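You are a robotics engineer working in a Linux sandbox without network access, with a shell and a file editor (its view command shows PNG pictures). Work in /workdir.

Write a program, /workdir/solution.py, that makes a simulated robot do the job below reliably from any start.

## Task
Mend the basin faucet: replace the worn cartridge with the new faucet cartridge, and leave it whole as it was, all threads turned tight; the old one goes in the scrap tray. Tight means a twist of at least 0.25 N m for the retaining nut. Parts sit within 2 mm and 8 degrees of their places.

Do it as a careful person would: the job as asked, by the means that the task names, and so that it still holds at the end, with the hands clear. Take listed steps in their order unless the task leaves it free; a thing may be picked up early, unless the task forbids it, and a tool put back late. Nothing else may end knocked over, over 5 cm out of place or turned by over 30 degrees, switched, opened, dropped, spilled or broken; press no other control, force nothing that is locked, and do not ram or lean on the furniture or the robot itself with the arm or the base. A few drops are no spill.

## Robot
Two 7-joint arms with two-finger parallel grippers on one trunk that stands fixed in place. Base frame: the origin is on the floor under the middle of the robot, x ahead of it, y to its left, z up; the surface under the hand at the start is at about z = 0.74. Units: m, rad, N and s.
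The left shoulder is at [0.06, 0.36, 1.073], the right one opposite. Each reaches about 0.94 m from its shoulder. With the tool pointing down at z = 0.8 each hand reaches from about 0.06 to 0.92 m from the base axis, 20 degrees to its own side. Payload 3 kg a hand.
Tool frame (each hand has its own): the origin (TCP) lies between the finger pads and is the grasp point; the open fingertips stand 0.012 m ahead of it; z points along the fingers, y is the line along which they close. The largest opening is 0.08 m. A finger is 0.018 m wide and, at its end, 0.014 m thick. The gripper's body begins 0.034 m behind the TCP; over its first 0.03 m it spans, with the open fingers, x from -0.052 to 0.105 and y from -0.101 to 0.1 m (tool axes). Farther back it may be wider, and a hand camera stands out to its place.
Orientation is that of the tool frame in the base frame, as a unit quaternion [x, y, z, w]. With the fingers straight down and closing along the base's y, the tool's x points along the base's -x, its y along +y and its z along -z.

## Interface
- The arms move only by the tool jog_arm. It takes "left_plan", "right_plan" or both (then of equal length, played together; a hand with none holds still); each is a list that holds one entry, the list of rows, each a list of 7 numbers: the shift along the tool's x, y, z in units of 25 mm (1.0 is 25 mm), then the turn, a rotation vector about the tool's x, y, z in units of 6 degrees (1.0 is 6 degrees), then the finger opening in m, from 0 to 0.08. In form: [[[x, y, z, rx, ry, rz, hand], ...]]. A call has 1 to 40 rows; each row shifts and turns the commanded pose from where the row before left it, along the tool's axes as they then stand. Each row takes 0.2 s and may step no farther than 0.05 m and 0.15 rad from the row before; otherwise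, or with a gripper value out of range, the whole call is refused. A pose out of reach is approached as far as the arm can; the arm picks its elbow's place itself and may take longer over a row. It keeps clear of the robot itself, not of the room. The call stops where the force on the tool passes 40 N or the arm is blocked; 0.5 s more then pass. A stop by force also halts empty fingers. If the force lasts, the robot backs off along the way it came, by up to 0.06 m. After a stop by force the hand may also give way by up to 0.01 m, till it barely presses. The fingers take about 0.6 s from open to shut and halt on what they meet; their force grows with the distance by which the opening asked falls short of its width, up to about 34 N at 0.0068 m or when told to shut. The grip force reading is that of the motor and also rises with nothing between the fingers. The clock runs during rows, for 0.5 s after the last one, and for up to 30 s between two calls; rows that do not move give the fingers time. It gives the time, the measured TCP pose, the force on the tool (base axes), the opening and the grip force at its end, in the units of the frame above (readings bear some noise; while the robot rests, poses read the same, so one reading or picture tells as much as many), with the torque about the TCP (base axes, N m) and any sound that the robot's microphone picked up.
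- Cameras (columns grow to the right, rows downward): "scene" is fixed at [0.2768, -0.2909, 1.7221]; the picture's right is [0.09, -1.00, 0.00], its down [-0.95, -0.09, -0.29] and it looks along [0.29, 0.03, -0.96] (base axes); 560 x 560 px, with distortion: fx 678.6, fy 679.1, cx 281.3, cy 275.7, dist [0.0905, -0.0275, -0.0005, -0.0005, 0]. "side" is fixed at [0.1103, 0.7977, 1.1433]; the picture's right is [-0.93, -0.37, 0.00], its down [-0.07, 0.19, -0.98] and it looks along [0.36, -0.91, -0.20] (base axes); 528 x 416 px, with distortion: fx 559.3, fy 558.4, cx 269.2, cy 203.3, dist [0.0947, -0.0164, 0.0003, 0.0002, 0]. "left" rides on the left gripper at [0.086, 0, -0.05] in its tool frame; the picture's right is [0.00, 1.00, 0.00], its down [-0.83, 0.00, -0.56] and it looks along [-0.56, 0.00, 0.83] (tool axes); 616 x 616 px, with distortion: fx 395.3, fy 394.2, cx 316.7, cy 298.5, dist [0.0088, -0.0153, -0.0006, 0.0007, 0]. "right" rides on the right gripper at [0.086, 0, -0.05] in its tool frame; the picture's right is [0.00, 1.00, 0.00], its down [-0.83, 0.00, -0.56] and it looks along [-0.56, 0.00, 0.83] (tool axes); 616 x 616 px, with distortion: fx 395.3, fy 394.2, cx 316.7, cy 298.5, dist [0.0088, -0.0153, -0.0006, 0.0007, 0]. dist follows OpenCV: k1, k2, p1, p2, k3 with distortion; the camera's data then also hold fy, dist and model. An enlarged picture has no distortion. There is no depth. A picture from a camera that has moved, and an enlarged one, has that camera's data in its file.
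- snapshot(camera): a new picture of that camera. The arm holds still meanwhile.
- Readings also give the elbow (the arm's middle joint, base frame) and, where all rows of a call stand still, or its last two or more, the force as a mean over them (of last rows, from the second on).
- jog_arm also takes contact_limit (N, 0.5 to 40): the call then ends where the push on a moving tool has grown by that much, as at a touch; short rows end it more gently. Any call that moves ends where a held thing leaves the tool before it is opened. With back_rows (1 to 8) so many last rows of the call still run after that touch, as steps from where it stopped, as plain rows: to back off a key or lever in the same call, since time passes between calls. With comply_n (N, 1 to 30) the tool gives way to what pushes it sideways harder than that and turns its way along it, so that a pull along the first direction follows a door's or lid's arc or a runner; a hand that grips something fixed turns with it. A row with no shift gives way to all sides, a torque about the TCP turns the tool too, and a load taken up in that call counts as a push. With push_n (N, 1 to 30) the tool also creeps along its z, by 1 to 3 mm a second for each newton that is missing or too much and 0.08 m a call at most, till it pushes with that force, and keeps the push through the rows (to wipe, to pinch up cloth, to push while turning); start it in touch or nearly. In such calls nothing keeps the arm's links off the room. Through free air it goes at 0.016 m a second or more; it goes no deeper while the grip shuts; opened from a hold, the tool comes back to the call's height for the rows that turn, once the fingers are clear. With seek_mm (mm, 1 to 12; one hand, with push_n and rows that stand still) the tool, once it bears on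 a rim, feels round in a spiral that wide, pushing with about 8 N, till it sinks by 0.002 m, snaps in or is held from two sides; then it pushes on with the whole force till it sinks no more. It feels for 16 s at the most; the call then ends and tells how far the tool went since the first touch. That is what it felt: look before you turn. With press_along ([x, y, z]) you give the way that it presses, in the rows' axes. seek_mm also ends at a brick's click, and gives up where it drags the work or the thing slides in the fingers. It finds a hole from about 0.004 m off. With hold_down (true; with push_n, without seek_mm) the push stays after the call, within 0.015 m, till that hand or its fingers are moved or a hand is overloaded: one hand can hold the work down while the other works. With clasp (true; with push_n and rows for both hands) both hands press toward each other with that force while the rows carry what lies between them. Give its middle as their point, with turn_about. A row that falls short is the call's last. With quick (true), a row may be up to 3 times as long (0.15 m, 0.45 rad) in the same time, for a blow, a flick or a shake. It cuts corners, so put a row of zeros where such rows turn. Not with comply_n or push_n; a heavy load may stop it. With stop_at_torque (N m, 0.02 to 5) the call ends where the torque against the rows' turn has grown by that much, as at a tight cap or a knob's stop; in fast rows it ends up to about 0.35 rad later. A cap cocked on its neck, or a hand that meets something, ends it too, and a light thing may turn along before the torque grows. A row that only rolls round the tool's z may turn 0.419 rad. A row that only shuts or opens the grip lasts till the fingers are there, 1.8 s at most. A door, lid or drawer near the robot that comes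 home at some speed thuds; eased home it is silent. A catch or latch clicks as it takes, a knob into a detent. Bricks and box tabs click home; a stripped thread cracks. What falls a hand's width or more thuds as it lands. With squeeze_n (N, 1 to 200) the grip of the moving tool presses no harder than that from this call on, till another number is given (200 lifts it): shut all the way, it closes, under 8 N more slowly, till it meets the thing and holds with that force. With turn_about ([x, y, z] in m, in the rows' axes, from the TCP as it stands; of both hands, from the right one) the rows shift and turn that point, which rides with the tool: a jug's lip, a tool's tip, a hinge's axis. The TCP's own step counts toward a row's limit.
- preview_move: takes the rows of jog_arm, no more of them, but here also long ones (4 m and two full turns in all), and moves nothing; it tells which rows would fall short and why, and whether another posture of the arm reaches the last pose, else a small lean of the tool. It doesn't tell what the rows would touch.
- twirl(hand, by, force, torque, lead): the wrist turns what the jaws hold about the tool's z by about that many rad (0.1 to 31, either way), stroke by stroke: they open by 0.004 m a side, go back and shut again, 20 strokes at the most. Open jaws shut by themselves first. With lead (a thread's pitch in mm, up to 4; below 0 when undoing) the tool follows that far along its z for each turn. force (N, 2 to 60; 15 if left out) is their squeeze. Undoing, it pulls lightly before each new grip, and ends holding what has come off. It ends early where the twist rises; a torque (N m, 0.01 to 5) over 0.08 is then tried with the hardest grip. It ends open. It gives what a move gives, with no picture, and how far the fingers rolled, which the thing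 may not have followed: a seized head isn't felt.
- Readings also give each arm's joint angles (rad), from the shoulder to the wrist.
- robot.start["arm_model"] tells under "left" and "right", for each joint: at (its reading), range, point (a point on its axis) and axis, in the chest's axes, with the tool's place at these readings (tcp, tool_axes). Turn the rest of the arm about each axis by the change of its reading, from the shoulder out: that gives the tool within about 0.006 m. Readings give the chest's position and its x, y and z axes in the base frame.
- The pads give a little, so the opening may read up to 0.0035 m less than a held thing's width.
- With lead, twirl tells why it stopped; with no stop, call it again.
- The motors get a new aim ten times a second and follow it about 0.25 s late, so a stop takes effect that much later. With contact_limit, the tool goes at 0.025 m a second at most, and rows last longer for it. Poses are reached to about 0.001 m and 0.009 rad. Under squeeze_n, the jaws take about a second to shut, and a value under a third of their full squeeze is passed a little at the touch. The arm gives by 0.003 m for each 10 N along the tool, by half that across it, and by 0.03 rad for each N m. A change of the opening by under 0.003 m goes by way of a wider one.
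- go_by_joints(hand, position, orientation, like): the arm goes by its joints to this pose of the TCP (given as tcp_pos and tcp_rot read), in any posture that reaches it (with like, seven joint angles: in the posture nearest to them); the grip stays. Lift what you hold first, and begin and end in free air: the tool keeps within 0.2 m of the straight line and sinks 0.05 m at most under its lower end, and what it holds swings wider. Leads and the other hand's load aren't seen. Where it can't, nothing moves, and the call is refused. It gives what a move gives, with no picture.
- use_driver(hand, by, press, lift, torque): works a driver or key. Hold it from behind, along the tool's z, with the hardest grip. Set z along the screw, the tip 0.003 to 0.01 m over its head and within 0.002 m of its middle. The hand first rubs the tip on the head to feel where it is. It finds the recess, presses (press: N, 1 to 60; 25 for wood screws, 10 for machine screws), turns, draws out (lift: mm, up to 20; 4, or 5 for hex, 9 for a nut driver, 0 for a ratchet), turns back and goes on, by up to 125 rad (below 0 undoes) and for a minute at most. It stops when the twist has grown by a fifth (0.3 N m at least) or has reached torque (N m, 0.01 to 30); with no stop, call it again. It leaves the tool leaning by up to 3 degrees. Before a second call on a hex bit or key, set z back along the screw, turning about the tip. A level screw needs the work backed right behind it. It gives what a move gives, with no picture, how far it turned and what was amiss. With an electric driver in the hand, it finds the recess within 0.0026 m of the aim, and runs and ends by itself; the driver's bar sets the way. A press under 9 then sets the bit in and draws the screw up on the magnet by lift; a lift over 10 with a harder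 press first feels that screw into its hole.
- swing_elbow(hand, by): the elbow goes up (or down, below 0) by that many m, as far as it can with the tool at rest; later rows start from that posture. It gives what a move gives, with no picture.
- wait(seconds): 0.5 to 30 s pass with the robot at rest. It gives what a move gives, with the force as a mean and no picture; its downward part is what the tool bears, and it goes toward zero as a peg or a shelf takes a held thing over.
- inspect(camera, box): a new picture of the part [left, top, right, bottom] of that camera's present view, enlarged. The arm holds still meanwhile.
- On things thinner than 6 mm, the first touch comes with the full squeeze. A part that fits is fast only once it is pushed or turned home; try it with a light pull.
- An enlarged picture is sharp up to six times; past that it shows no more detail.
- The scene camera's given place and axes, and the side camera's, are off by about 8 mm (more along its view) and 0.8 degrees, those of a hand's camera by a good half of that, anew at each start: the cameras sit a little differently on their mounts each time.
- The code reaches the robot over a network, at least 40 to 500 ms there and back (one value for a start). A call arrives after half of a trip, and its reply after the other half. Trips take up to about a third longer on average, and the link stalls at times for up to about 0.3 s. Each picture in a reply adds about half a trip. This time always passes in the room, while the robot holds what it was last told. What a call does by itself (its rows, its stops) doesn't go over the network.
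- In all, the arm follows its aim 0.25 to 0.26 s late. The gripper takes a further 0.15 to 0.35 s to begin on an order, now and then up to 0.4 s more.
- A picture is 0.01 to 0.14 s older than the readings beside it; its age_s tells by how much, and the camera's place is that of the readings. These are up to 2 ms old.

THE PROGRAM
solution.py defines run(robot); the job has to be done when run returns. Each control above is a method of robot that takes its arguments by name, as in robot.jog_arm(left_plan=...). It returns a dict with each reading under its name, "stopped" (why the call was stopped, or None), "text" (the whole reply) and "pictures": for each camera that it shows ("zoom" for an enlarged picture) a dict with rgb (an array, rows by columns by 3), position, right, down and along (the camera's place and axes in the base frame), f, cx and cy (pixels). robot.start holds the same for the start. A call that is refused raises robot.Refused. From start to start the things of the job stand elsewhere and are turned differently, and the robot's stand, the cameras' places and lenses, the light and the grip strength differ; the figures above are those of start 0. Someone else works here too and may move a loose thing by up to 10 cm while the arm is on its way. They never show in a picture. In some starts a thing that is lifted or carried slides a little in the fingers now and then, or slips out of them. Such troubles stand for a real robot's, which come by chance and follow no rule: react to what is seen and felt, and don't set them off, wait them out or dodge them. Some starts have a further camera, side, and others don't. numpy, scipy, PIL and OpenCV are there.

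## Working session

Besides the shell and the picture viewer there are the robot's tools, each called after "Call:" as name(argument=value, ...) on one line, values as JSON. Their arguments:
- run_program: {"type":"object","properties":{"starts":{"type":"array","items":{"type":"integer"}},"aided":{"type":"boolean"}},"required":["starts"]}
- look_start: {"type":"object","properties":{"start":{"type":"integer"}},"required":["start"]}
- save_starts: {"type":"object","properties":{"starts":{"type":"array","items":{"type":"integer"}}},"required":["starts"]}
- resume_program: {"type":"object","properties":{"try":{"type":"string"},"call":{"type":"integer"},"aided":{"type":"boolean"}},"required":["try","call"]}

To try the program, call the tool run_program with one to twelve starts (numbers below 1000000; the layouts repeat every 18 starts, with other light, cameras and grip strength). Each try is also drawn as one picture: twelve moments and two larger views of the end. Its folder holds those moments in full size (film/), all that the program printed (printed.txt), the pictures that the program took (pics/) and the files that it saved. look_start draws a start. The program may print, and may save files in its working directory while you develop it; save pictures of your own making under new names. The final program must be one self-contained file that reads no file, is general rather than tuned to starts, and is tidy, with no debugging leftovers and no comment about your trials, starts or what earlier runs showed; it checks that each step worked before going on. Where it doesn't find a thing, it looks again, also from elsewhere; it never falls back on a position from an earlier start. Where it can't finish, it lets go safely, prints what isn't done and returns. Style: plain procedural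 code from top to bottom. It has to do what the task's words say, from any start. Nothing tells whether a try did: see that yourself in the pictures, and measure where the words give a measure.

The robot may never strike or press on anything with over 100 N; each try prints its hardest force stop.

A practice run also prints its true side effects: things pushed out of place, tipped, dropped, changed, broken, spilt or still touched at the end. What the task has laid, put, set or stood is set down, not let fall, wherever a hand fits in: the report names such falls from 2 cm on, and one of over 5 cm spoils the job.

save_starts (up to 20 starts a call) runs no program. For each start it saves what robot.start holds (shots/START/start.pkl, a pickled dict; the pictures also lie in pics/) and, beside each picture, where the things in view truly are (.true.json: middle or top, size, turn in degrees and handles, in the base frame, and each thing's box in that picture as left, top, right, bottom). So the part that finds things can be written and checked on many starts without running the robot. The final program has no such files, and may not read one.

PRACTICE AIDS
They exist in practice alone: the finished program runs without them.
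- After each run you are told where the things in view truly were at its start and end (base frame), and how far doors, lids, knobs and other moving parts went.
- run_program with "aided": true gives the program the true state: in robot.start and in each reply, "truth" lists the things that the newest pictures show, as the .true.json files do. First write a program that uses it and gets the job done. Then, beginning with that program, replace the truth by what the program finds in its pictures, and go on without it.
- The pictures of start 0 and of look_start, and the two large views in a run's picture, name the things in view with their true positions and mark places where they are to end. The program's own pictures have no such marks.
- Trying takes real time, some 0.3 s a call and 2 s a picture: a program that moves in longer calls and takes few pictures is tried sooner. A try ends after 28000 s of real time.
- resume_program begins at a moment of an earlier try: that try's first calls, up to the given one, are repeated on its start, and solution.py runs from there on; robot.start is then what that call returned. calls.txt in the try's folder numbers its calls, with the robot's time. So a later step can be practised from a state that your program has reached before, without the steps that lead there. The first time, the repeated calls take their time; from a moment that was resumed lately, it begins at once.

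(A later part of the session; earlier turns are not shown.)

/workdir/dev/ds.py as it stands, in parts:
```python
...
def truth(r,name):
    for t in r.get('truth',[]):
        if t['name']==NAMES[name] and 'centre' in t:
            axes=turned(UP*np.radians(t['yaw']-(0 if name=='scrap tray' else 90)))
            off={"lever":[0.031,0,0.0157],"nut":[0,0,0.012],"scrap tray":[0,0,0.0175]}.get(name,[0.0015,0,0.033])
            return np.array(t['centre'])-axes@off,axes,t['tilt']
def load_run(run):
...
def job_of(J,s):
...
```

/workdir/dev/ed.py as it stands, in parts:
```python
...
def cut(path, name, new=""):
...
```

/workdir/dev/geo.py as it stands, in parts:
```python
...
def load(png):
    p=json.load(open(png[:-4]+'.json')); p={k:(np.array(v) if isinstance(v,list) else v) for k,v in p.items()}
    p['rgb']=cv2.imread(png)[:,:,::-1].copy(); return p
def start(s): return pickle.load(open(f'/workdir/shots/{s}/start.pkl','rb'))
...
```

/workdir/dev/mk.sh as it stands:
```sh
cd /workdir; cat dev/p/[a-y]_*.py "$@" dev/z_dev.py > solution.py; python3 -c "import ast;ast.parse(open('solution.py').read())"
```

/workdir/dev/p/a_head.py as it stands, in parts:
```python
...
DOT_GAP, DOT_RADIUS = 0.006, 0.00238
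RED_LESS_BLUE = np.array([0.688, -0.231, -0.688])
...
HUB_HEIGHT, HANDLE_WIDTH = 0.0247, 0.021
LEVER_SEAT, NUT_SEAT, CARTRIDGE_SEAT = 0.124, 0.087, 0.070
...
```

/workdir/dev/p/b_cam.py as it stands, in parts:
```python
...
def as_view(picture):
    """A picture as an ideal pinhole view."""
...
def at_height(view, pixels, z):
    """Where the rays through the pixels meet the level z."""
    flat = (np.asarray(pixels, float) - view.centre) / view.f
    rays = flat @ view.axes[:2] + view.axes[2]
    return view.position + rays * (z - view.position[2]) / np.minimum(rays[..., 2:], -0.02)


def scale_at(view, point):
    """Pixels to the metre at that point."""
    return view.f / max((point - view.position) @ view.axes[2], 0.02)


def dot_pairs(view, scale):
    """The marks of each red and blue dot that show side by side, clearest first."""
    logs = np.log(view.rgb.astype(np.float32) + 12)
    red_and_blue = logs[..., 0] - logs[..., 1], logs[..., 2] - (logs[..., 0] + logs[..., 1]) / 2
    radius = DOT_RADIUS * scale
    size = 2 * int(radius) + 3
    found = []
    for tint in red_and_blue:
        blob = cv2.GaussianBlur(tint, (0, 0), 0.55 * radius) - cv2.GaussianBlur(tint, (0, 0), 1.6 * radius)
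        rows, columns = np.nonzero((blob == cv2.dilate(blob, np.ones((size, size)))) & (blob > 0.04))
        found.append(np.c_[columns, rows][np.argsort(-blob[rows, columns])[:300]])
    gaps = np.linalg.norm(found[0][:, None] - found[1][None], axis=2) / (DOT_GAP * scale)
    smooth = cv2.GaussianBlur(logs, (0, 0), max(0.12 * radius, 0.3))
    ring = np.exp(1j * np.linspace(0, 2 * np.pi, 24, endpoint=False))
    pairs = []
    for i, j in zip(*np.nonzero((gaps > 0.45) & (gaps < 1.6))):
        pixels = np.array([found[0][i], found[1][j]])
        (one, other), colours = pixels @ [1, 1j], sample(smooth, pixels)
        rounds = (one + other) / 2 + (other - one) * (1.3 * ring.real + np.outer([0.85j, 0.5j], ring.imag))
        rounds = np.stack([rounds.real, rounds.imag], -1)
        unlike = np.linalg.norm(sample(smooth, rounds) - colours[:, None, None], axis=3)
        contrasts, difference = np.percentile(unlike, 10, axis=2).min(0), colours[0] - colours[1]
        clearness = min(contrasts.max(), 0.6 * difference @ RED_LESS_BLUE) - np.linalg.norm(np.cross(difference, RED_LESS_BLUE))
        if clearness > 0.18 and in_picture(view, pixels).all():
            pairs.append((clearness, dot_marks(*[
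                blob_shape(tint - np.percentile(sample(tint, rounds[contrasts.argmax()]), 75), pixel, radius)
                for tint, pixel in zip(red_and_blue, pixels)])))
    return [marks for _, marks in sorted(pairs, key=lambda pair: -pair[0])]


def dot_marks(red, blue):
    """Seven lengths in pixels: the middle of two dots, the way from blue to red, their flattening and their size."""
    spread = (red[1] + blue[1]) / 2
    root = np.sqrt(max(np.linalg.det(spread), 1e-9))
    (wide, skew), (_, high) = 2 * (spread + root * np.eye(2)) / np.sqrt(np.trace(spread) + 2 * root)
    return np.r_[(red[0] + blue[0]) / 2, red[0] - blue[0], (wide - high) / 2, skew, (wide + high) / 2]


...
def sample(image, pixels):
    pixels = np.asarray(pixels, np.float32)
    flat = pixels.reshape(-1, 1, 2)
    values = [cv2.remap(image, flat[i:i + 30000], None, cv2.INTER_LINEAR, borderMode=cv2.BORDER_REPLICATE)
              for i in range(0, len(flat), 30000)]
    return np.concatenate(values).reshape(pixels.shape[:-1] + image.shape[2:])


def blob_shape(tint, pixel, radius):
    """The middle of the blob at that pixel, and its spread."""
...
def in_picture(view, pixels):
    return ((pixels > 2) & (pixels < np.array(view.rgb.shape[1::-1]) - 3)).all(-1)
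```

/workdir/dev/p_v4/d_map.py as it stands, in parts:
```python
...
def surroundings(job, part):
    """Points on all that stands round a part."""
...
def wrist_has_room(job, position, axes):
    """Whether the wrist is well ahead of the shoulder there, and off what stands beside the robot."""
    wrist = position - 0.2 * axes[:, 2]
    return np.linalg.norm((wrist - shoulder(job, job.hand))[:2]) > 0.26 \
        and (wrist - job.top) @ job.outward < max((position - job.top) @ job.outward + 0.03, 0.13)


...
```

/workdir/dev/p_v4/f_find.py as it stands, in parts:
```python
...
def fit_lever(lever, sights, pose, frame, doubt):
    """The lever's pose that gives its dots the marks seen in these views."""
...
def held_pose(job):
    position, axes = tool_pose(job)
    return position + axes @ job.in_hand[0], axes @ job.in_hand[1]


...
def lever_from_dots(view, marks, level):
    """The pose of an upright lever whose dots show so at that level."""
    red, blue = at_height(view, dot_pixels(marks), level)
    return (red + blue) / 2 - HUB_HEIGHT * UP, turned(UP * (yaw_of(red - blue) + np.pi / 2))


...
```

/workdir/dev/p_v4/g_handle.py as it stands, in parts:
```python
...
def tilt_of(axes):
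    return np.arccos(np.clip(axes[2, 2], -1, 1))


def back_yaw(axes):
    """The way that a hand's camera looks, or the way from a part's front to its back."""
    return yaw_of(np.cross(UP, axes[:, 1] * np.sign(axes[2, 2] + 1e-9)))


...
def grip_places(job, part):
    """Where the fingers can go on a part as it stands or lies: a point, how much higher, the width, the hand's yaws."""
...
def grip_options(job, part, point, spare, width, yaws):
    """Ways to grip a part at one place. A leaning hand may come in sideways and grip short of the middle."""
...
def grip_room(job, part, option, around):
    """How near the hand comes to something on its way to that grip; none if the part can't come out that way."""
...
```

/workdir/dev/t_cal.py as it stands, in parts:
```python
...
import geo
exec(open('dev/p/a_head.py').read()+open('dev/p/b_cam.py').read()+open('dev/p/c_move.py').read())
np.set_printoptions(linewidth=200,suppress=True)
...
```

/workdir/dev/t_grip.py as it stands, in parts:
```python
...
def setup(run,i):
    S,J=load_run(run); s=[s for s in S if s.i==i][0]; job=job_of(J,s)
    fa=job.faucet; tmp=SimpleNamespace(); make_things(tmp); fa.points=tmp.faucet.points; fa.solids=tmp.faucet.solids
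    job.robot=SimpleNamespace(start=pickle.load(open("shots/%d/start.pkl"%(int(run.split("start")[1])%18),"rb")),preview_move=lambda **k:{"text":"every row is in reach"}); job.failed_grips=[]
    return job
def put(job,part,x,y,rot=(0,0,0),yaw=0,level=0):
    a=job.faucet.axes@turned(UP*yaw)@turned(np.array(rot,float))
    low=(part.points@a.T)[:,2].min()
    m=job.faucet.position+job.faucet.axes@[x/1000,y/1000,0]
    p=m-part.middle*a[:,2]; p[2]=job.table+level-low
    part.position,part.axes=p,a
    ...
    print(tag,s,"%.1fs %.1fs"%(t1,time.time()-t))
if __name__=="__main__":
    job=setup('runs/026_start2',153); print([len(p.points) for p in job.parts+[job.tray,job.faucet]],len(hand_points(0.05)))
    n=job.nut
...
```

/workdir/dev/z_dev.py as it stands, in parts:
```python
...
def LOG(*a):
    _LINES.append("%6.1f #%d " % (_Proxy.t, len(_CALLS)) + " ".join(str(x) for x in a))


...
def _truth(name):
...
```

```bash
cd /workdir && cat > /tmp/edit6.py <<'E'
exec(open('/workdir/dev/ed.py').read())
cut('b_cam.py','dot_pairs','''
def dot_pairs(view, scale):
    """The marks of each red and blue dot that show side by side, clearest first."""
    logs = np.log(view.rgb.astype(np.float32) + 12)
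    radius = DOT_RADIUS * scale
    size = 2 * int(radius) + 3
    found = []
    for tint in (logs[..., 0] - logs[..., 1], logs[..., 2] - (logs[..., 0] + logs[..., 1]) / 2):
        blob = cv2.GaussianBlur(tint, (0, 0), 0.55 * radius) - cv2.GaussianBlur(tint, (0, 0), 1.6 * radius)
        rows, columns = np.nonzero((blob == cv2.dilate(blob, np.ones((size, size)))) & (blob > 0.04))
        found.append((tint, np.c_[columns, rows][np.argsort(-blob[rows, columns])[:300]]))
    (red, reds), (blue, blues) = found
    gaps = np.linalg.norm(reds[:, None] - blues[None], axis=2) / (DOT_GAP * scale)
    smooth = cv2.GaussianBlur(logs, (0, 0), max(0.12 * radius, 0.3))
    ring = np.exp(1j * np.linspace(0, 2 * np.pi, 24, endpoint=False))
    pairs = []
    for i, j in zip(*np.nonzero((gaps > 0.45) & (gaps < 1.6))):
        one, other = complex(*reds[i]), complex(*blues[j])
        options = []
        for squash in (0.85, 0.5):
            around = (one + other) / 2 + (other - one) * (1.3 * ring.real + squash * 1j * ring.imag)
            grounds = [sample(tint, np.c_[around.real, around.imag]) for tint in (red, blue)]
            contrast = min(sample(red, reds[i]) - np.percentile(grounds[0], 90),
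                           sample(blue, blues[j]) - np.percentile(grounds[1], 90))
            options.append((contrast - 0.3 * np.std(grounds, axis=1).sum(), *np.percentile(grounds, 75, axis=1)))
        clearness, red_ground, blue_ground = max(options)
        clearness -= 0.5 * np.linalg.norm(np.cross(sample(smooth, reds[i]) - sample(smooth, blues[j]), RED_LESS_BLUE))
        if clearness > 0.06 and in_picture(view, np.array([reds[i], blues[j]])).all():
            pairs.append((clearness, dot_marks(blob_shape(red - red_ground, reds[i], radius),
                                               blob_shape(blue - blue_ground, blues[j], radius))))
    return [marks for _, marks in sorted(pairs, key=lambda pair: -pair[0])]
''')
E
python3 /tmp/edit6.py; cat > /tmp/dots_q.py <<'E'
exec(open('/workdir/dev/ds.py').read())
S,J=load_run('runs/036_start207')
for s in S:
    if s.i in (48,52):
        job=job_of(J,s); top=job.faucet.position+job.faucet.axes@[0.085,0.095,0.028]
        sc=scale_at(s.view,top); ms=dot_pairs(s.view,sc)
        pose=lever_from_dots(s.view,ms[0],top[2]); p=fit_lever(job.lever,[(s.view,ms[0])],pose,pose[1],[0.03,0.03,0.03,0.2,0.5,0.5]); print(len(ms),p[0]-job.faucet.position,np.degrees(tilt_of(p[1])))
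o=[]
for k in list(range(18))+list(range(300,340)):
    st=pickle.load(open('shots/%d/start.pkl'%k,'rb')); view=as_view(st['pictures']['scene']); level=0.74+LEVER_SEAT+HUB_HEIGHT
    tr=json.load(open(glob.glob('shots/%d/pics/*scene.true.json'%k)[0])); tr=tr if isinstance(tr,list) else tr.get('things',tr)
    t=truth({'truth':tr},'lever')
    ms=dot_pairs(view, scale_at(view, at_height(view, view.centre, level)))
    o.append([int(1000*np.linalg.norm(at_height(view,m[:2],level)[:2]-t[0][:2])) for m in ms[:4]])
print(o)
E
python3 /tmp/dots_q.py
cat > /tmp/t_ly.py <<'E'
exec(open('/workdir/dev/t_grip.py').read().split('if __name__')[0])
job=setup('runs/026_start2',153); put(job,job.nut,152,72); c=job.new
for x,y,yaw in ((100,22,np.pi),(85,0,np.pi),(80,0,1.5)):
    put(job,c,x,y,(0,-np.pi/2,0),yaw); around=surroundings(job,c)
    print(x,y,'lever',((job.lever.position-job.faucet.position)@job.faucet.axes).round(3))
    for place in grip_places(job,c):
        opts=list(grip_options(job,c,*place)); rooms=[grip_room(job,c,o,around) for o in opts]
        print('  width',place[2],len(opts),'best room',max(rooms,default=None),[ (round(np.degrees(back_yaw(o.axes))),round(float(r),4),wrist_has_room(job,o.point,o.axes)) for o,r in zip(opts,rooms) if r>0][:5])
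E
python3 /tmp/t_ly.py
```

```text
1 [-0.07430708 -0.08817101  0.00599326] 20.54283841944608
1 [-0.0742517  -0.08825668  0.00597111] 20.488032049554764
[[2], [13], [18], [11], [7, 233], [11], [18], [11], [11], [3], [11], [7], [23], [13, 248], [3], [5], [25], [2], [19, 153], [1], [26], [14], [5], [12], [9], [13, 170], [14], [4], [10], [24], [18], [25], [20], [16], [21, 156], [19], [6], [8], [16], [0], [10], [11], [10], [6], [9], [4], [4], [26], [13], [15], [22], [16, 188], [8], [9], [9], [2], [10], [19]]
100 22 lever [0.07  0.096 0.   ]
  width 0.035 318 best room 0 []
  width 0.066 636 best room 0 []
85 0 lever [0.07  0.096 0.   ]
  width 0.035 318 best room 0 []
  width 0.066 636 best room 0.0004999999999999172 [(90, 0.0005, np.True_), (90, 0.0005, np.True_), (90, 0.0005, np.True_), (90, 0.0005, np.True_), (90, 0.0005, np.True_)]
80 0 lever [0.07  0.096 0.   ]
  width 0.035 636 best room 0 []
  width 0.066 318 best room 0 []
```

```bash
cd /workdir && cat > dev/x_drop.py <<'E'


# practice only: lets parts go in mid-carry
DROPS = {}
_plain_jog = jog
_rng = []


def jog(job, rows, **options):
    key = job.held and (job.held.name, len(job.to_do))
    if not _rng:
        _rng.append(np.random.default_rng(int(job.robot.start["pictures"]["scene"]["rgb"].sum())))
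        keys = [("lever", 6), ("nut", 5), ("worn cartridge", 4), ("new cartridge", 3), ("nut", 2), ("lever", 1)]
        DROPS.update({keys[i]: 1 for i in _rng[0].permutation(6)[:3]})
    if key and DROPS.get(key) and options.get("contact_limit") == 8 and len(rows) > 12:
        DROPS[key] -= 1
        k = int(_rng[0].uniform(0.1, 0.95) * len(rows))
        _plain_jog(job, rows[:k], **options)
        job.robot.jog_arm(**{job.hand + "_plan": [[[0, 0, 0, 0, 0, 0, min(0.08, job.held.width + 0.03)]] * 3]})
        LOG("DROP", key, "from", ((held_pose(job)[0] - job.faucet.position) @ job.faucet.axes * 1000).round())
        for camera in ("scene", job.hand):
            job.robot.snapshot(camera=camera)
            t = _truth(job.held.name)
            if t:
                LOG("LANDED", ((t[0] - job.faucet.position) @ job.faucet.axes * 1000).round(), "yaw %.0f tilt %s" % (np.degrees(back_yaw(t[1]) - job.yaw), t[2]))
                break
        return _plain_jog(job, [[0, 0, 0, 0, 0, 0, job.opening]])
    return _plain_jog(job, rows, **options)
E
cat > dev/odd.sh <<'E'
for d in "$@"; do echo "== $d $(tail -1 $d/log.txt)"; grep -E "!!|FAILED|BUMP|FORCE|False|TEXT|Trace|DROP|LANDED|way 1" $d/log.txt | grep -vE "heard: (pop|snap)|out of reach|measure_held False lever|TEXT \['heard: thud" | sed 's/ cartridge//; s/choose_//; s/  */ /g; s/\[ /[/g; s/^ *[0-9.]* //' | cut -c1-120; cat $d/printed.txt; done
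E
sh dev/mk.sh dev/x_drop.py
```

```text
(no output)
```

Call:
run_program(starts=[209,210,211,212,213,214,215,216], aided=true)

```text
start 209: the program ran to its end; ended at 601 s after 280 calls; force stops 0; side effects: none; picture: runs/039_start209/film.png
truly, at the start (base frame, m): faucet cartridge middle [0.496, -0.187, 0.773], turned -179.0 degrees; retaining nut middle [0.64, -0.32, 0.839], turned -90.0 degrees; faucet lever middle [0.609, -0.32, 0.88], turned -90.0 degrees; worn cartridge middle [0.638, -0.32, 0.843], turned -90.0 degrees; scrap tray top [0.675, -0.13, 0.744], turned -87.0 degrees; number three tile middle [0.525, 0.058, 0.789], turned -90.0 degrees; number zero tile middle [0.525, 0.017, 0.789], turned -90.0 degrees; number nine tile middle [0.525, 0.099, 0.789], turned -90.0 degrees; number one tile middle [0.525, 0.14, 0.789], turned -90.0 degrees; number six tile middle [0.525, 0.181, 0.789], turned -90.0 degrees; number zero tile middle [0.525, 0.222, 0.789], turned -90.0 degrees; tile holder middle [0.525, 0.14, 0.754], turned -90.0 degrees; number eight tile middle [0.525, 0.263, 0.789], turned -90.0 degrees; measuring jug middle [0.22, -0.773, 1.02], turned 180.0 degrees; oak number board middle [0.65, 0.14, 0.757], turned -90.0 degrees
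truly, at the end (base frame, m): faucet cartridge middle [0.638, -0.32, 0.843], turned -90.0 degrees; retaining nut middle [0.64, -0.32, 0.839], turned -33.0 degrees; faucet lever middle [0.609, -0.32, 0.88], turned -90.0 degrees; worn cartridge middle [0.663, -0.18, 0.777], turned -93.0 degrees; scrap tray top [0.675, -0.13, 0.744], turned -87.0 degrees; number one tile middle [0.525, 0.14, 0.789], turned -90.0 degrees; number nine tile middle [0.525, 0.099, 0.789], turned -90.0 degrees; number six tile middle [0.525, 0.181, 0.789], turned -90.0 degrees; number three tile middle [0.525, 0.058, 0.789], turned -90.0 degrees; number zero tile middle [0.525, 0.222, 0.789], turned -90.0 degrees; number zero tile middle [0.525, 0.017, 0.789], turned -90.0 degrees; number eight tile middle [0.525, 0.263, 0.789], turned -90.0 degrees

start 210: the program ran to its end; ended at 601 s after 203 calls; force stops 0; side effects: none; picture: runs/039_start210/film.png
truly, at the start (base frame, m): faucet cartridge middle [0.424, -0.241, 0.773], turned -109.0 degrees; retaining nut middle [0.54, -0.32, 0.839], turned -90.0 degrees; faucet lever middle [0.509, -0.32, 0.88], turned -90.0 degrees; worn cartridge middle [0.538, -0.32, 0.843], turned -90.0 degrees; scrap tray top [0.477, -0.097, 0.744], turned 10.0 degrees; number zero tile middle [0.425, 0.017, 0.789], turned -90.0 degrees; number three tile middle [0.425, 0.058, 0.789], turned -90.0 degrees; number nine tile middle [0.425, 0.099, 0.789], turned -90.0 degrees; number one tile middle [0.425, 0.14, 0.789], turned -90.0 degrees; scrap tray middle [0.477, -0.097, 0.757], turned 10.0 degrees; number six tile middle [0.425, 0.181, 0.789], turned -90.0 degrees; tile holder middle [0.425, 0.14, 0.754], turned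 -90.0 degrees; leaflet middle [0.764, -0.368, 0.873], turned -88.0 degrees
truly, at the end (base frame, m): faucet cartridge middle [0.424, -0.241, 0.773], turned -109.0 degrees; retaining nut middle [0.54, -0.32, 0.839], turned -90.0 degrees; faucet lever middle [0.435, -0.515, 0.757], turned -96.0 degrees; worn cartridge middle [0.538, -0.32, 0.843], turned -90.0 degrees; scrap tray top [0.477, -0.097, 0.744], turned 10.0 degrees; number zero tile middle [0.425, 0.017, 0.789], turned -89.0 degrees; number three tile middle [0.425, 0.058, 0.789], turned -90.0 degrees; number nine tile middle [0.425, 0.099, 0.789], turned -90.0 degrees; number one tile middle [0.425, 0.14, 0.789], turned -90.0 degrees; tile holder middle [0.425, 0.14, 0.754], turned -90.0 degrees; scrap tray middle [0.477, -0.097, 0.757], turned 10.0 degrees; number six tile middle [0.425, 0.181, 0.789], turned -90.0 degrees; oak number board middle [0.55, 0.14, 0.757], turned -90.0 degrees; number zero tile middle [0.425, 0.222, 0.789], turned -90.0 degrees; number eight tile middle [0.425, 0.263, 0.789], turned -90.0 degrees
Stopped: it found no way there; nothing moved
Not done: take the lever off; take the nut off; put the worn cartridge in the scrap tray; put the new cartridge in; screw the nut tight; press the lever on

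start 211: the program ran to its end; ended at 810 s after 310 calls; force stops 0; side effects: none; picture: runs/039_start211/film.png
truly, at the start (base frame, m): faucet cartridge middle [0.402, -0.034, 0.773], turned -76.0 degrees; retaining nut middle [0.59, -0.32, 0.839], turned -90.0 degrees; faucet lever middle [0.559, -0.32, 0.88], turned -90.0 degrees; worn cartridge middle [0.588, -0.32, 0.843], turned -90.0 degrees; scrap tray top [0.553, -0.141, 0.744], turned -97.0 degrees; number zero tile middle [0.475, 0.017, 0.789], turned -90.0 degrees; number three tile middle [0.475, 0.058, 0.789], turned -90.0 degrees; number nine tile middle [0.475, 0.099, 0.789], turned -90.0 degrees; number one tile middle [0.475, 0.14, 0.789], turned -90.0 degrees; number six tile middle [0.475, 0.181, 0.789], turned -90.0 degrees; oak number board middle [0.6, 0.14, 0.757], turned -90.0 degrees; number zero tile middle [0.475, 0.222, 0.789], turned -90.0 degrees; tile holder middle [0.475, 0.14, 0.754], turned -90.0 degrees; scrap tray middle [0.553, -0.141, 0.757], turned -97.0 degrees; number eight tile middle [0.475, 0.263, 0.789], turned -90.0 degrees
truly, at the end (base frame, m): faucet cartridge middle [0.588, -0.32, 0.843], turned -90.0 degrees; retaining nut middle [0.536, -0.362, 0.765], turned -56.0 degrees; faucet lever middle [0.411, -0.245, 0.756], turned -9.0 degrees; worn cartridge middle [0.541, -0.139, 0.777], turned -95.0 degrees; scrap tray top [0.556, -0.141, 0.744], turned -97.0 degrees; scrap tray middle [0.556, -0.141, 0.757], turned -97.0 degrees; number six tile middle [0.475, 0.181, 0.789], turned -90.0 degrees; number zero tile middle [0.475, 0.222, 0.789], turned -90.0 degrees; number one tile middle [0.475, 0.14, 0.789], turned -90.0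 degrees; leaflet middle [0.796, -0.232, 0.873], turned -99.0 degrees; number eight tile middle [0.475, 0.263, 0.789], turned -90.0 degrees; number nine tile middle [0.475, 0.099, 0.789], turned -90.0 degrees; number three tile middle [0.475, 0.058, 0.789], turned -90.0 degrees; number zero tile middle [0.475, 0.017, 0.789], turned -90.0 degrees; tile holder middle [0.475, 0.14, 0.754], turned -90.0 degrees
Stopped: the fingers can't get at the nut
Not done: screw the nut tight; press the lever on

start 212: the program ran to its end; ended at 1012 s after 430 calls; force stops 0; side effects: tap lever on the floor; picture: runs/039_start212/film.png
truly, at the start (base frame, m): faucet cartridge middle [0.434, -0.18, 0.773], turned -111.0 degrees; retaining nut middle [0.54, -0.32, 0.839], turned -90.0 degrees; faucet lever middle [0.509, -0.32, 0.88], turned -90.0 degrees; worn cartridge middle [0.538, -0.32, 0.843], turned -90.0 degrees; scrap tray top [0.575, -0.13, 0.744], turned -87.0 degrees; scrap tray middle [0.575, -0.13, 0.757], turned -87.0 degrees; number zero tile middle [0.425, 0.017, 0.789], turned -90.0 degrees; oak number board middle [0.55, 0.14, 0.757], turned -90.0 degrees; number three tile middle [0.425, 0.058, 0.789], turned -90.0 degrees; number nine tile middle [0.425, 0.099, 0.789], turned -90.0 degrees; number one tile middle [0.425, 0.14, 0.789], turned -90.0 degrees; tile holder middle [0.425, 0.14, 0.754], turned -90.0 degrees; measuring jug middle [0.12, -0.773, 1.02], turned 180.0 degrees; leaflet middle [0.769, -0.346, 0.873], turned -88.0 degrees
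truly, at the end (base frame, m): faucet cartridge middle [0.539, -0.321, 0.843], turned -89.0 degrees; retaining nut middle [0.54, -0.32, 0.839], turned 117.0 degrees; faucet lever middle [-0.141, -0.389, 0.016], turned -28.0 degrees; worn cartridge middle [0.575, -0.13, 0.777], turned -85.0 degrees; scrap tray top [0.575, -0.13, 0.744], turned -87.0 degrees; number zero tile middle [0.427, 0.02, 0.789], turned -89.0 degrees; number three tile middle [0.426, 0.061, 0.789], turned -89.0 degrees; number nine tile middle [0.426, 0.103, 0.789], turned -89.0 degrees; number one tile middle [0.426, 0.144, 0.789], turned -89.0 degrees; number six tile middle [0.425, 0.184, 0.789], turned -89.0 degrees; oak number board middle [0.55, 0.14, 0.757], turned -90.0 degrees; tile holder middle [0.426, 0.143, 0.754], turned -89.0 degrees; scrap tray middle [0.575, -0.13, 0.757], turned -87.0 degrees
Stopped: it found no way there; nothing moved
Not done: press the lever on

start 213: the program ran to its end; ended at 323 s after 131 calls; force stops 0; side effects: tap worn was dropped, not set down; picture: runs/039_start213/film.png
truly, at the start (base frame, m): faucet cartridge middle [0.542, -0.157, 0.773], turned -107.0 degrees; retaining nut middle [0.64, -0.32, 0.839], turned -90.0 degrees; faucet lever middle [0.609, -0.32, 0.88], turned -90.0 degrees; worn cartridge middle [0.638, -0.32, 0.843], turned -90.0 degrees; scrap tray top [0.675, -0.13, 0.744], turned -87.0 degrees; number zero tile middle [0.525, 0.017, 0.789], turned -90.0 degrees; number three tile middle [0.525, 0.058, 0.789], turned -90.0 degrees; number nine tile middle [0.525, 0.099, 0.789], turned -90.0 degrees; number one tile middle [0.525, 0.14, 0.789], turned -90.0 degrees; oak number board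 middle [0.65, 0.14, 0.757], turned -90.0 degrees; number six tile middle [0.525, 0.181, 0.789], turned -90.0 degrees; scrap tray middle [0.675, -0.13, 0.757], turned -87.0 degrees; tile holder middle [0.525, 0.14, 0.754], turned -90.0 degrees; number zero tile middle [0.525, 0.222, 0.789], turned -90.0 degrees; leaflet middle [0.858, -0.193, 0.873], turned -90.0 degrees; number eight tile middle [0.525, 0.263, 0.789], turned -90.0 degrees
truly, at the end (base frame, m): faucet cartridge middle [0.542, -0.157, 0.773], turned -107.0 degrees; retaining nut middle [0.567, -0.24, 0.752], turned -154.0 degrees; faucet lever middle [0.555, -0.437, 0.756], turned -24.0 degrees; worn cartridge middle [0.709, -0.303, 0.758], turned 9.0 degrees; scrap tray top [0.675, -0.13, 0.744], turned -87.0 degrees; number six tile middle [0.525, 0.181, 0.789], turned -90.0 degrees; number zero tile middle [0.525, 0.222, 0.789], turned -90.0 degrees; number one tile middle [0.525, 0.14, 0.789], turned -90.0 degrees; number eight tile middle [0.525, 0.263, 0.789], turned -90.0 degrees; number nine tile middle [0.525, 0.099, 0.789], turned -90.0 degrees; number three tile middle [0.525, 0.058, 0.789], turned -90.0 degrees; number zero tile middle [0.525, 0.017, 0.789], turned -90.0 degrees; tile holder middle [0.525, 0.14, 0.754], turned -90.0 degrees
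Stopped: the fingers can't get at the worn cartridge
Not done: put the worn cartridge in the scrap tray; put the new cartridge in; screw the nut tight; press the lever on

start 214: the program ran to its end; ended at 764 s after 314 calls; force stops 1, the hardest at 40 N; side effects: none; picture: runs/039_start214/film.png
truly, at the start (base frame, m): faucet cartridge middle [0.468, -0.193, 0.773], turned 168.0 degrees; retaining nut middle [0.64, -0.32, 0.839], turned -90.0 degrees; faucet lever middle [0.609, -0.32, 0.88], turned -90.0 degrees; worn cartridge middle [0.638, -0.32, 0.843], turned -90.0 degrees; scrap tray top [0.623, -0.132, 0.744], turned -89.0 degrees; number zero tile middle [0.525, 0.017, 0.789], turned -90.0 degrees; number three tile middle [0.525, 0.058, 0.789], turned -90.0 degrees; measuring jug middle [0.22, -0.773, 1.02], turned 180.0 degrees; number nine tile middle [0.525, 0.099, 0.789], turned -90.0 degrees; number one tile middle [0.525, 0.14, 0.789], turned -90.0 degrees; number six tile middle [0.525, 0.181, 0.789], turned -90.0 degrees; tile holder middle [0.525, 0.14, 0.754], turned -90.0 degrees; scrap tray middle [0.623, -0.132, 0.757], turned -89.0 degrees; number zero tile middle [0.525, 0.222, 0.789], turned -90.0 degrees; oak number board middle [0.65, 0.14, 0.757], turned -90.0 degrees
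truly, at the end (base frame, m): faucet cartridge middle [0.638, -0.32, 0.843], turned -90.0 degrees; retaining nut middle [0.64, -0.32, 0.839], turned -14.0 degrees; faucet lever middle [0.571, -0.326, 0.752], turned 173.0 degrees; worn cartridge middle [0.624, -0.131, 0.777], turned -85.0 degrees; scrap tray top [0.625, -0.132, 0.744], turned -88.0 degrees; number one tile middle [0.525, 0.14, 0.789], turned -90.0 degrees; number nine tile middle [0.525, 0.099, 0.789], turned -90.0 degrees; number six tile middle [0.525, 0.181, 0.789], turned -90.0 degrees; number three tile middle [0.525, 0.058, 0.789], turned -90.0 degrees; number zero tile middle [0.525, 0.222, 0.789], turned -90.0 degrees; number zero tile middle [0.525, 0.017, 0.789], turned -90.0 degrees; number eight tile middle [0.525, 0.263, 0.789], turned -90.0 degrees
Stopped: the fingers can't get at the lever
Not done: press the lever on

start 215: the program ran to its end; ended at 770 s after 363 calls; force stops 1, the hardest at 40 N; side effects: none; picture: runs/039_start215/film.png
truly, at the start (base frame, m): faucet cartridge middle [0.471, -0.378, 0.773], turned 175.0 degrees; retaining nut middle [0.54, -0.32, 0.839], turned -90.0 degrees; faucet lever middle [0.509, -0.32, 0.88], turned -90.0 degrees; worn cartridge middle [0.538, -0.32, 0.843], turned -90.0 degrees; scrap tray top [0.575, -0.13, 0.744], turned -87.0 degrees; number zero tile middle [0.425, 0.017, 0.789], turned -90.0 degrees; number three tile middle [0.425, 0.058, 0.789], turned -90.0 degrees; number nine tile middle [0.425, 0.099, 0.789], turned -90.0 degrees; number one tile middle [0.425, 0.14, 0.789], turned -90.0 degrees; measuring jug middle [0.12, -0.773, 1.02], turned 180.0 degrees; oak number board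 middle [0.55, 0.14, 0.757], turned -90.0 degrees; scrap tray middle [0.575, -0.13, 0.757], turned -87.0 degrees; number six tile middle [0.425, 0.181, 0.789], turned -90.0 degrees; tile holder middle [0.425, 0.14, 0.754], turned -90.0 degrees; number zero tile middle [0.425, 0.222, 0.789], turned -90.0 degrees; leaflet middle [0.775, -0.224, 0.873], turned -93.0 degrees
truly, at the end (base frame, m): faucet cartridge middle [0.538, -0.32, 0.843], turned -90.0 degrees; retaining nut middle [0.54, -0.32, 0.839], turned 34.0 degrees; faucet lever middle [0.509, -0.32, 0.88], turned -90.0 degrees; worn cartridge middle [0.574, -0.127, 0.777], turned 175.0 degrees; scrap tray top [0.575, -0.13, 0.744], turned -87.0 degrees; number one tile middle [0.425, 0.14, 0.789], turned -90.0 degrees; number six tile middle [0.425, 0.181, 0.789], turned -90.0 degrees; number nine tile middle [0.425, 0.099, 0.789], turned -90.0 degrees; number zero tile middle [0.425, 0.222, 0.789], turned -90.0 degrees; number three tile middle [0.425, 0.058, 0.789], turned -90.0 degrees; number zero tile middle [0.425, 0.017, 0.789], turned -90.0 degrees; tile holder middle [0.425, 0.14, 0.754], turned -90.0 degrees

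start 216: the program ran to its end; ended at 368 s after 118 calls; force stops 0; side effects: none; picture: runs/039_start216/film.png
truly, at the start (base frame, m): faucet cartridge middle [0.546, -0.277, 0.773], turned -152.0 degrees; retaining nut middle [0.64, -0.32, 0.839], turned -90.0 degrees; faucet lever middle [0.609, -0.32, 0.88], turned -90.0 degrees; worn cartridge middle [0.638, -0.32, 0.843], turned -90.0 degrees; scrap tray top [0.554, -0.123, 0.744], turned -123.0 degrees; measuring jug middle [0.22, -0.773, 1.02], turned 180.0 degrees; number zero tile middle [0.525, 0.017, 0.789], turned -90.0 degrees; number three tile middle [0.525, 0.058, 0.789], turned -90.0 degrees; number nine tile middle [0.525, 0.099, 0.789], turned -90.0 degrees; number one tile middle [0.525, 0.14, 0.789], turned -90.0 degrees; scrap tray middle [0.554, -0.123, 0.757], turned -123.0 degrees; number six tile middle [0.525, 0.181, 0.789], turned -90.0 degrees
truly, at the end (base frame, m): faucet cartridge middle [0.546, -0.277, 0.773], turned -152.0 degrees; retaining nut middle [0.64, -0.32, 0.839], turned -90.0 degrees; faucet lever middle [0.463, -0.217, 0.752], turned 16.0 degrees; worn cartridge middle [0.638, -0.32, 0.843], turned -90.0 degrees; scrap tray top [0.554, -0.123, 0.744], turned -123.0 degrees
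Stopped: the lever was not found
Not done: take the lever off; take the nut off; put the worn cartridge in the scrap tray; put the new cartridge in; screw the nut tight; press the lever on
```

```bash
cd /workdir; sh dev/odd.sh runs/037_*
```

```text
== runs/037_* tail: cannot open 'runs/037_*/log.txt' for reading: No such file or directory
grep: runs/037_*/log.txt: No such file or directory
cat: 'runs/037_*/printed.txt': No such file or directory
```

```bash
cd /workdir && sh dev/odd.sh runs/039_*
```

```text
== runs/039_start209  600.6 #280 END
#96 DROP ('nut', 5) from [88. -95. 55.]
#97 LANDED [62. -103. 0.] yaw -81 tilt 0
#98 !! glide Slipped()
#118 DROP ('worn', 4) from [-25. -138. 54.]
#119 LANDED [-24. -140. 4.] yaw -3 tilt 0
#120 !! glide Slipped()
#141 DROP ('new', 3) from [119. -108. 43.]
#142 LANDED [119. -109. 0.] yaw -73 tilt 0
#143 !! glide Slipped()
#143 !! lower_into_place Slipped()
== runs/039_start210  601.0 #202 END
#39 !! glide Slipped()
#50 grip yaw 57 pitch 23 way 1 cost 3.99
#107 take_loose FAILED
#119 take_loose FAILED
#135 take_loose FAILED
#149 take_loose FAILED
#154 TEXT ['right hand would fall short: row 1 (row 1: the arm would meet the other arm; short by 0.028 m and 0.436 rad;
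#155 TEXT ['right hand would fall short: row 1 (row 1: the arm would meet the other arm; short by 0.005 m and 0.087 rad;
#157 TEXT ['right hand would fall short: row 1 (row 1: the arm would meet the other arm; short by 0.029 m and 0.454 rad;
#159 TEXT ['right hand would fall short: row 1 (row 1: the arm would meet the other arm; short by 0.006 m and 0.105 rad;
#160 TEXT ['right hand would fall short: row 1 (row 1: the arm would meet the other arm; short by 0.029 m and 0.454 rad;
#162 TEXT ['right hand would fall short: row 1 (row 1: the arm would meet the other arm; short by 0.009 m and 0.14 rad; 
#171 take_loose FAILED
#178 TEXT ['right hand would fall short: row 1 (row 1: the arm would meet the other arm; short by 0.009 m and 0.105 rad;
#187 take_loose FAILED
#192 TEXT ['right hand would fall short: row 1 (row 1: the arm would meet the other arm; short by 0.156 m and 2.967 rad;
#194 TEXT ['right hand would fall short: row 1 (row 1: the arm would meet the other arm; short by 0.153 m and 2.967 rad;
#195 TEXT ['right hand would fall short: row 1 (row 1: the arm would meet the other arm; short by 0.156 m and 2.967 rad;
#196 TEXT ['right hand would fall short: row 1 (row 1: the arm would meet the other arm; short by 0.149 m and 0.454 rad;
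#198 TEXT ['right hand would fall short: row 1 (row 1: the arm would meet the other arm; short by 0.142 m and 0.349 rad;
#199 !! glide Refused('it found no way there; nothing moved')
#199 !! take_loose Refused('it found no way there; nothing moved')
#199 !! bring Refused('it found no way there; nothing moved')
Stopped: it found no way there; nothing moved
Not done: take the lever off; take the nut off; put the worn cartridge in the scrap tray; put the new cartridge in; screw the nut tight; press the lever on
== runs/039_start211  810.4 #310 END
#40 DROP ('lever', 6) from [29. 36. 139.]
#41 LANDED [65. 52. -4.] yaw 42 tilt 175
#42 !! glide Slipped()
#46 measure_lever FAILED
#46 find_on_faucet False lever at [0. 0. 124.] y0 t0 ERR [64.7 51.5 127.6] y-42.1 truetilt 175
#77 glide BUMP : the arm was blocked (forearm on something outside); the commanded pose is now 
#81 glide BUMP the arm was blocked (forearm on something outside); the commanded pose is now t
#83 take_loose FAILED
#124 set_down FAILED
#184 DROP ('nut', 5) from [41. 47. 107.]
#185 LANDED [54. 42. 13.] yaw 34 tilt 35
#186 !! glide Slipped()
#206 DROP ('worn', 4) from [12. -61. 54.]
#207 LANDED [11. -61. 20.] yaw -1 tilt 0
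#208 !! glide Slipped()
#221 take_loose FAILED
#232 take_loose FAILED
#243 take_loose FAILED
#307 !! grip GiveUp("the fingers can't get at the nut")
#307 !! take_loose GiveUp("the fingers can't get at the nut")
#307 !! bring GiveUp("the fingers can't get at the nut")
#310 glide BUMP : the arm was blocked (forearm on something outside); the commanded pose is now 
Stopped: the fingers can't get at the nut
Not done: screw the nut tight; press the lever on
== runs/039_start212 1011.1 #428 END
#36 !! lift Slipped()
#63 glide BUMP the arm was blocked; the commanded pose is now the measured one
#78 glide BUMP the arm was blocked (forearm on something outside); the commanded pose is now t
#82 glide BUMP the arm was blocked (forearm on something outside); the commanded pose is now t
#84 take_from_faucet FAILED
#86 glide BUMP the arm was blocked (forearm on something outside); the commanded pose is now t
#90 glide BUMP the arm was blocked (forearm on something outside); the commanded pose is now t
#95 glide BUMP the arm was blocked; the commanded pose is now the measured one
#144 DROP ('nut', 5) from [99. -70. 63.]
#145 LANDED [100. -71. 0.] yaw 132 tilt 0
#146 !! glide Slipped()
#187 DROP ('new', 3) from [99. -133. 40.]
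#188 LANDED [99. -134. 0.] yaw -20 tilt 0
#189 !! glide Slipped()
#189 !! lower_into_place Slipped()
#313 DROP ('lever', 1) from [30. 30. 153.]
#314 LANDED [634. 118. -728.] yaw -111 tilt 153
#315 !! glide Slipped()
#315 !! lower_into_place Slipped()
#319 measure_lever FAILED
#319 find_on_faucet False lever at [0. 0. 124.] y-0 t0 ERR [666.5 41.3 863.6] y-61.8 truetilt 0
#336 take_loose FAILED
#345 grip yaw 42 pitch 17 way 1 cost 3.84
#353 take_loose FAILED
#365 take_loose FAILED
#370 TEXT ['right hand would fall short: row 1 (row 1: joint 7 at its end (1 is at the shoulder); short by 0.119 m and 2
#377 take_loose FAILED
#387 take_loose FAILED
#395 grip yaw -108 pitch -57 way 1 cost 4.23
#403 take_loose FAILED
#410 grip yaw 74 pitch 17 way 1 cost 4.64
#419 take_loose FAILED
#427 grip yaw 32 pitch 34 way 1 cost 4.31
#427 !! glide Refused('it found no way there; nothing moved')
#427 !! take_loose Refused('it found no way there; nothing moved')
#427 !! bring Refused('it found no way there; nothing moved')
#428 !! glide Refused('it found no way there; nothing moved')
Stopped: it found no way there; nothing moved
Not done: press the lever on
== runs/039_start213  323.2 #131 END
#96 DROP ('nut', 5) from [74. -80. 55.]
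#97 LANDED [73. -80. 0.] yaw -64 tilt 0
#98 !! glide Slipped()
#116 DROP ('worn', 4) from [0. -4. 111.]
#117 LANDED [-69. -19. -15.] yaw 99 tilt 90
#118 !! glide Slipped()
#123 find_on_faucet False worn at [-0.2 -0.2 75.3] y0 t0 ERR [-68.6 -18.3 90.2] y-99.4 truetilt 90
#129 !! grip GiveUp("the fingers can't get at the worn")
#129 !! take_loose GiveUp("the fingers can't get at the worn")
#129 !! bring GiveUp("the fingers can't get at the worn")
Stopped: the fingers can't get at the worn cartridge
Not done: put the worn cartridge in the scrap tray; put the new cartridge in; screw the nut tight; press the lever on
== runs/039_start214  764.2 #314 END
#95 DROP ('nut', 5) from [117. 58. 102.]
#96 LANDED [119. 56. 0.] yaw 10 tilt 0
#97 !! glide Slipped()
#131 check_place False new at [171.4 -126.6 0. ] y-102 t0 ERR [-64. 6.9 -0.1] y-2.2 truetilt 0
#131 take_loose FAILED
#169 lower_into_place False
#173 DROP ('nut', 2) from [129. -25. 109.]
#174 LANDED [157. -67. 0.] yaw -40 tilt 180
#175 !! glide Slipped()
#193 lower_into_place False
#212 lower_into_place False
#216 measure_held False nut at [157.6 -129.5 21.8] y-177 t9 ERR [2.5 0.4 -0.3] y128.9 truetilt 10 inhand [-9.5 -0. 6.3]
#237 FORCE stopped in row 19 (right hand): the force on the tool passed its limit at 40 N (
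#300 DROP ('lever', 1) from [35. 52. 139.]
#301 LANDED [73. 36. -4.] yaw -97 tilt 175
#302 !! glide Slipped()
#302 !! lower_into_place Slipped()
#312 !! grip GiveUp("the fingers can't get at the lever")
#312 !! take_loose GiveUp("the fingers can't get at the lever")
#312 !! bring GiveUp("the fingers can't get at the lever")
Stopped: the fingers can't get at the lever
Not done: press the lever on
== runs/039_start215  770.3 #363 END
#40 DROP ('lever', 6) from [85. -61. 115.]
#41 LANDED [84. -61. 0.] yaw -43 tilt 0
#42 !! glide Slipped()
#95 DROP ('nut', 5) from [32. -73. 127.]
#96 LANDED [150. -219. 0.] yaw -114 tilt 180
#97 !! glide Slipped()
#137 measure_held False nut at [133.2 -200.8 30.2] y-174 t4 ERR [0.7 0.2 -1.9] y82.0 truetilt 4 inhand [-9.6 0.1 6.9]
#156 DROP ('worn', 4) from [-9. -53. 110.]
#157 LANDED [-10. -60. 20.] yaw -2 tilt 0
#158 !! glide Slipped()
#163 find_on_faucet False worn at [-0.3 -0.6 64.4] y0 t0 ERR [-9.3 -59.3 44.3] y2.3 truetilt 0
#174 FORCE stopped in row 1 (right hand): the force on the tool passed its limit at 40 N (t
#175 take_loose FAILED
#190 take_loose FAILED
== runs/039_start216  368.1 #118 END
#41 DROP ('lever', 6) from [50. 61. 129.]
#42 LANDED [220. 24. -4.] yaw 146 tilt 176
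#43 !! glide Slipped()
#58 take_loose FAILED
#115 !! find GiveUp('the lever was not found')
#115 !! bring GiveUp('the lever was not found')
Stopped: the lever was not found
Not done: take the lever off; take the nut off; put the worn cartridge in the scrap tray; put the new cartridge in; screw the nut tight; press the lever on
```

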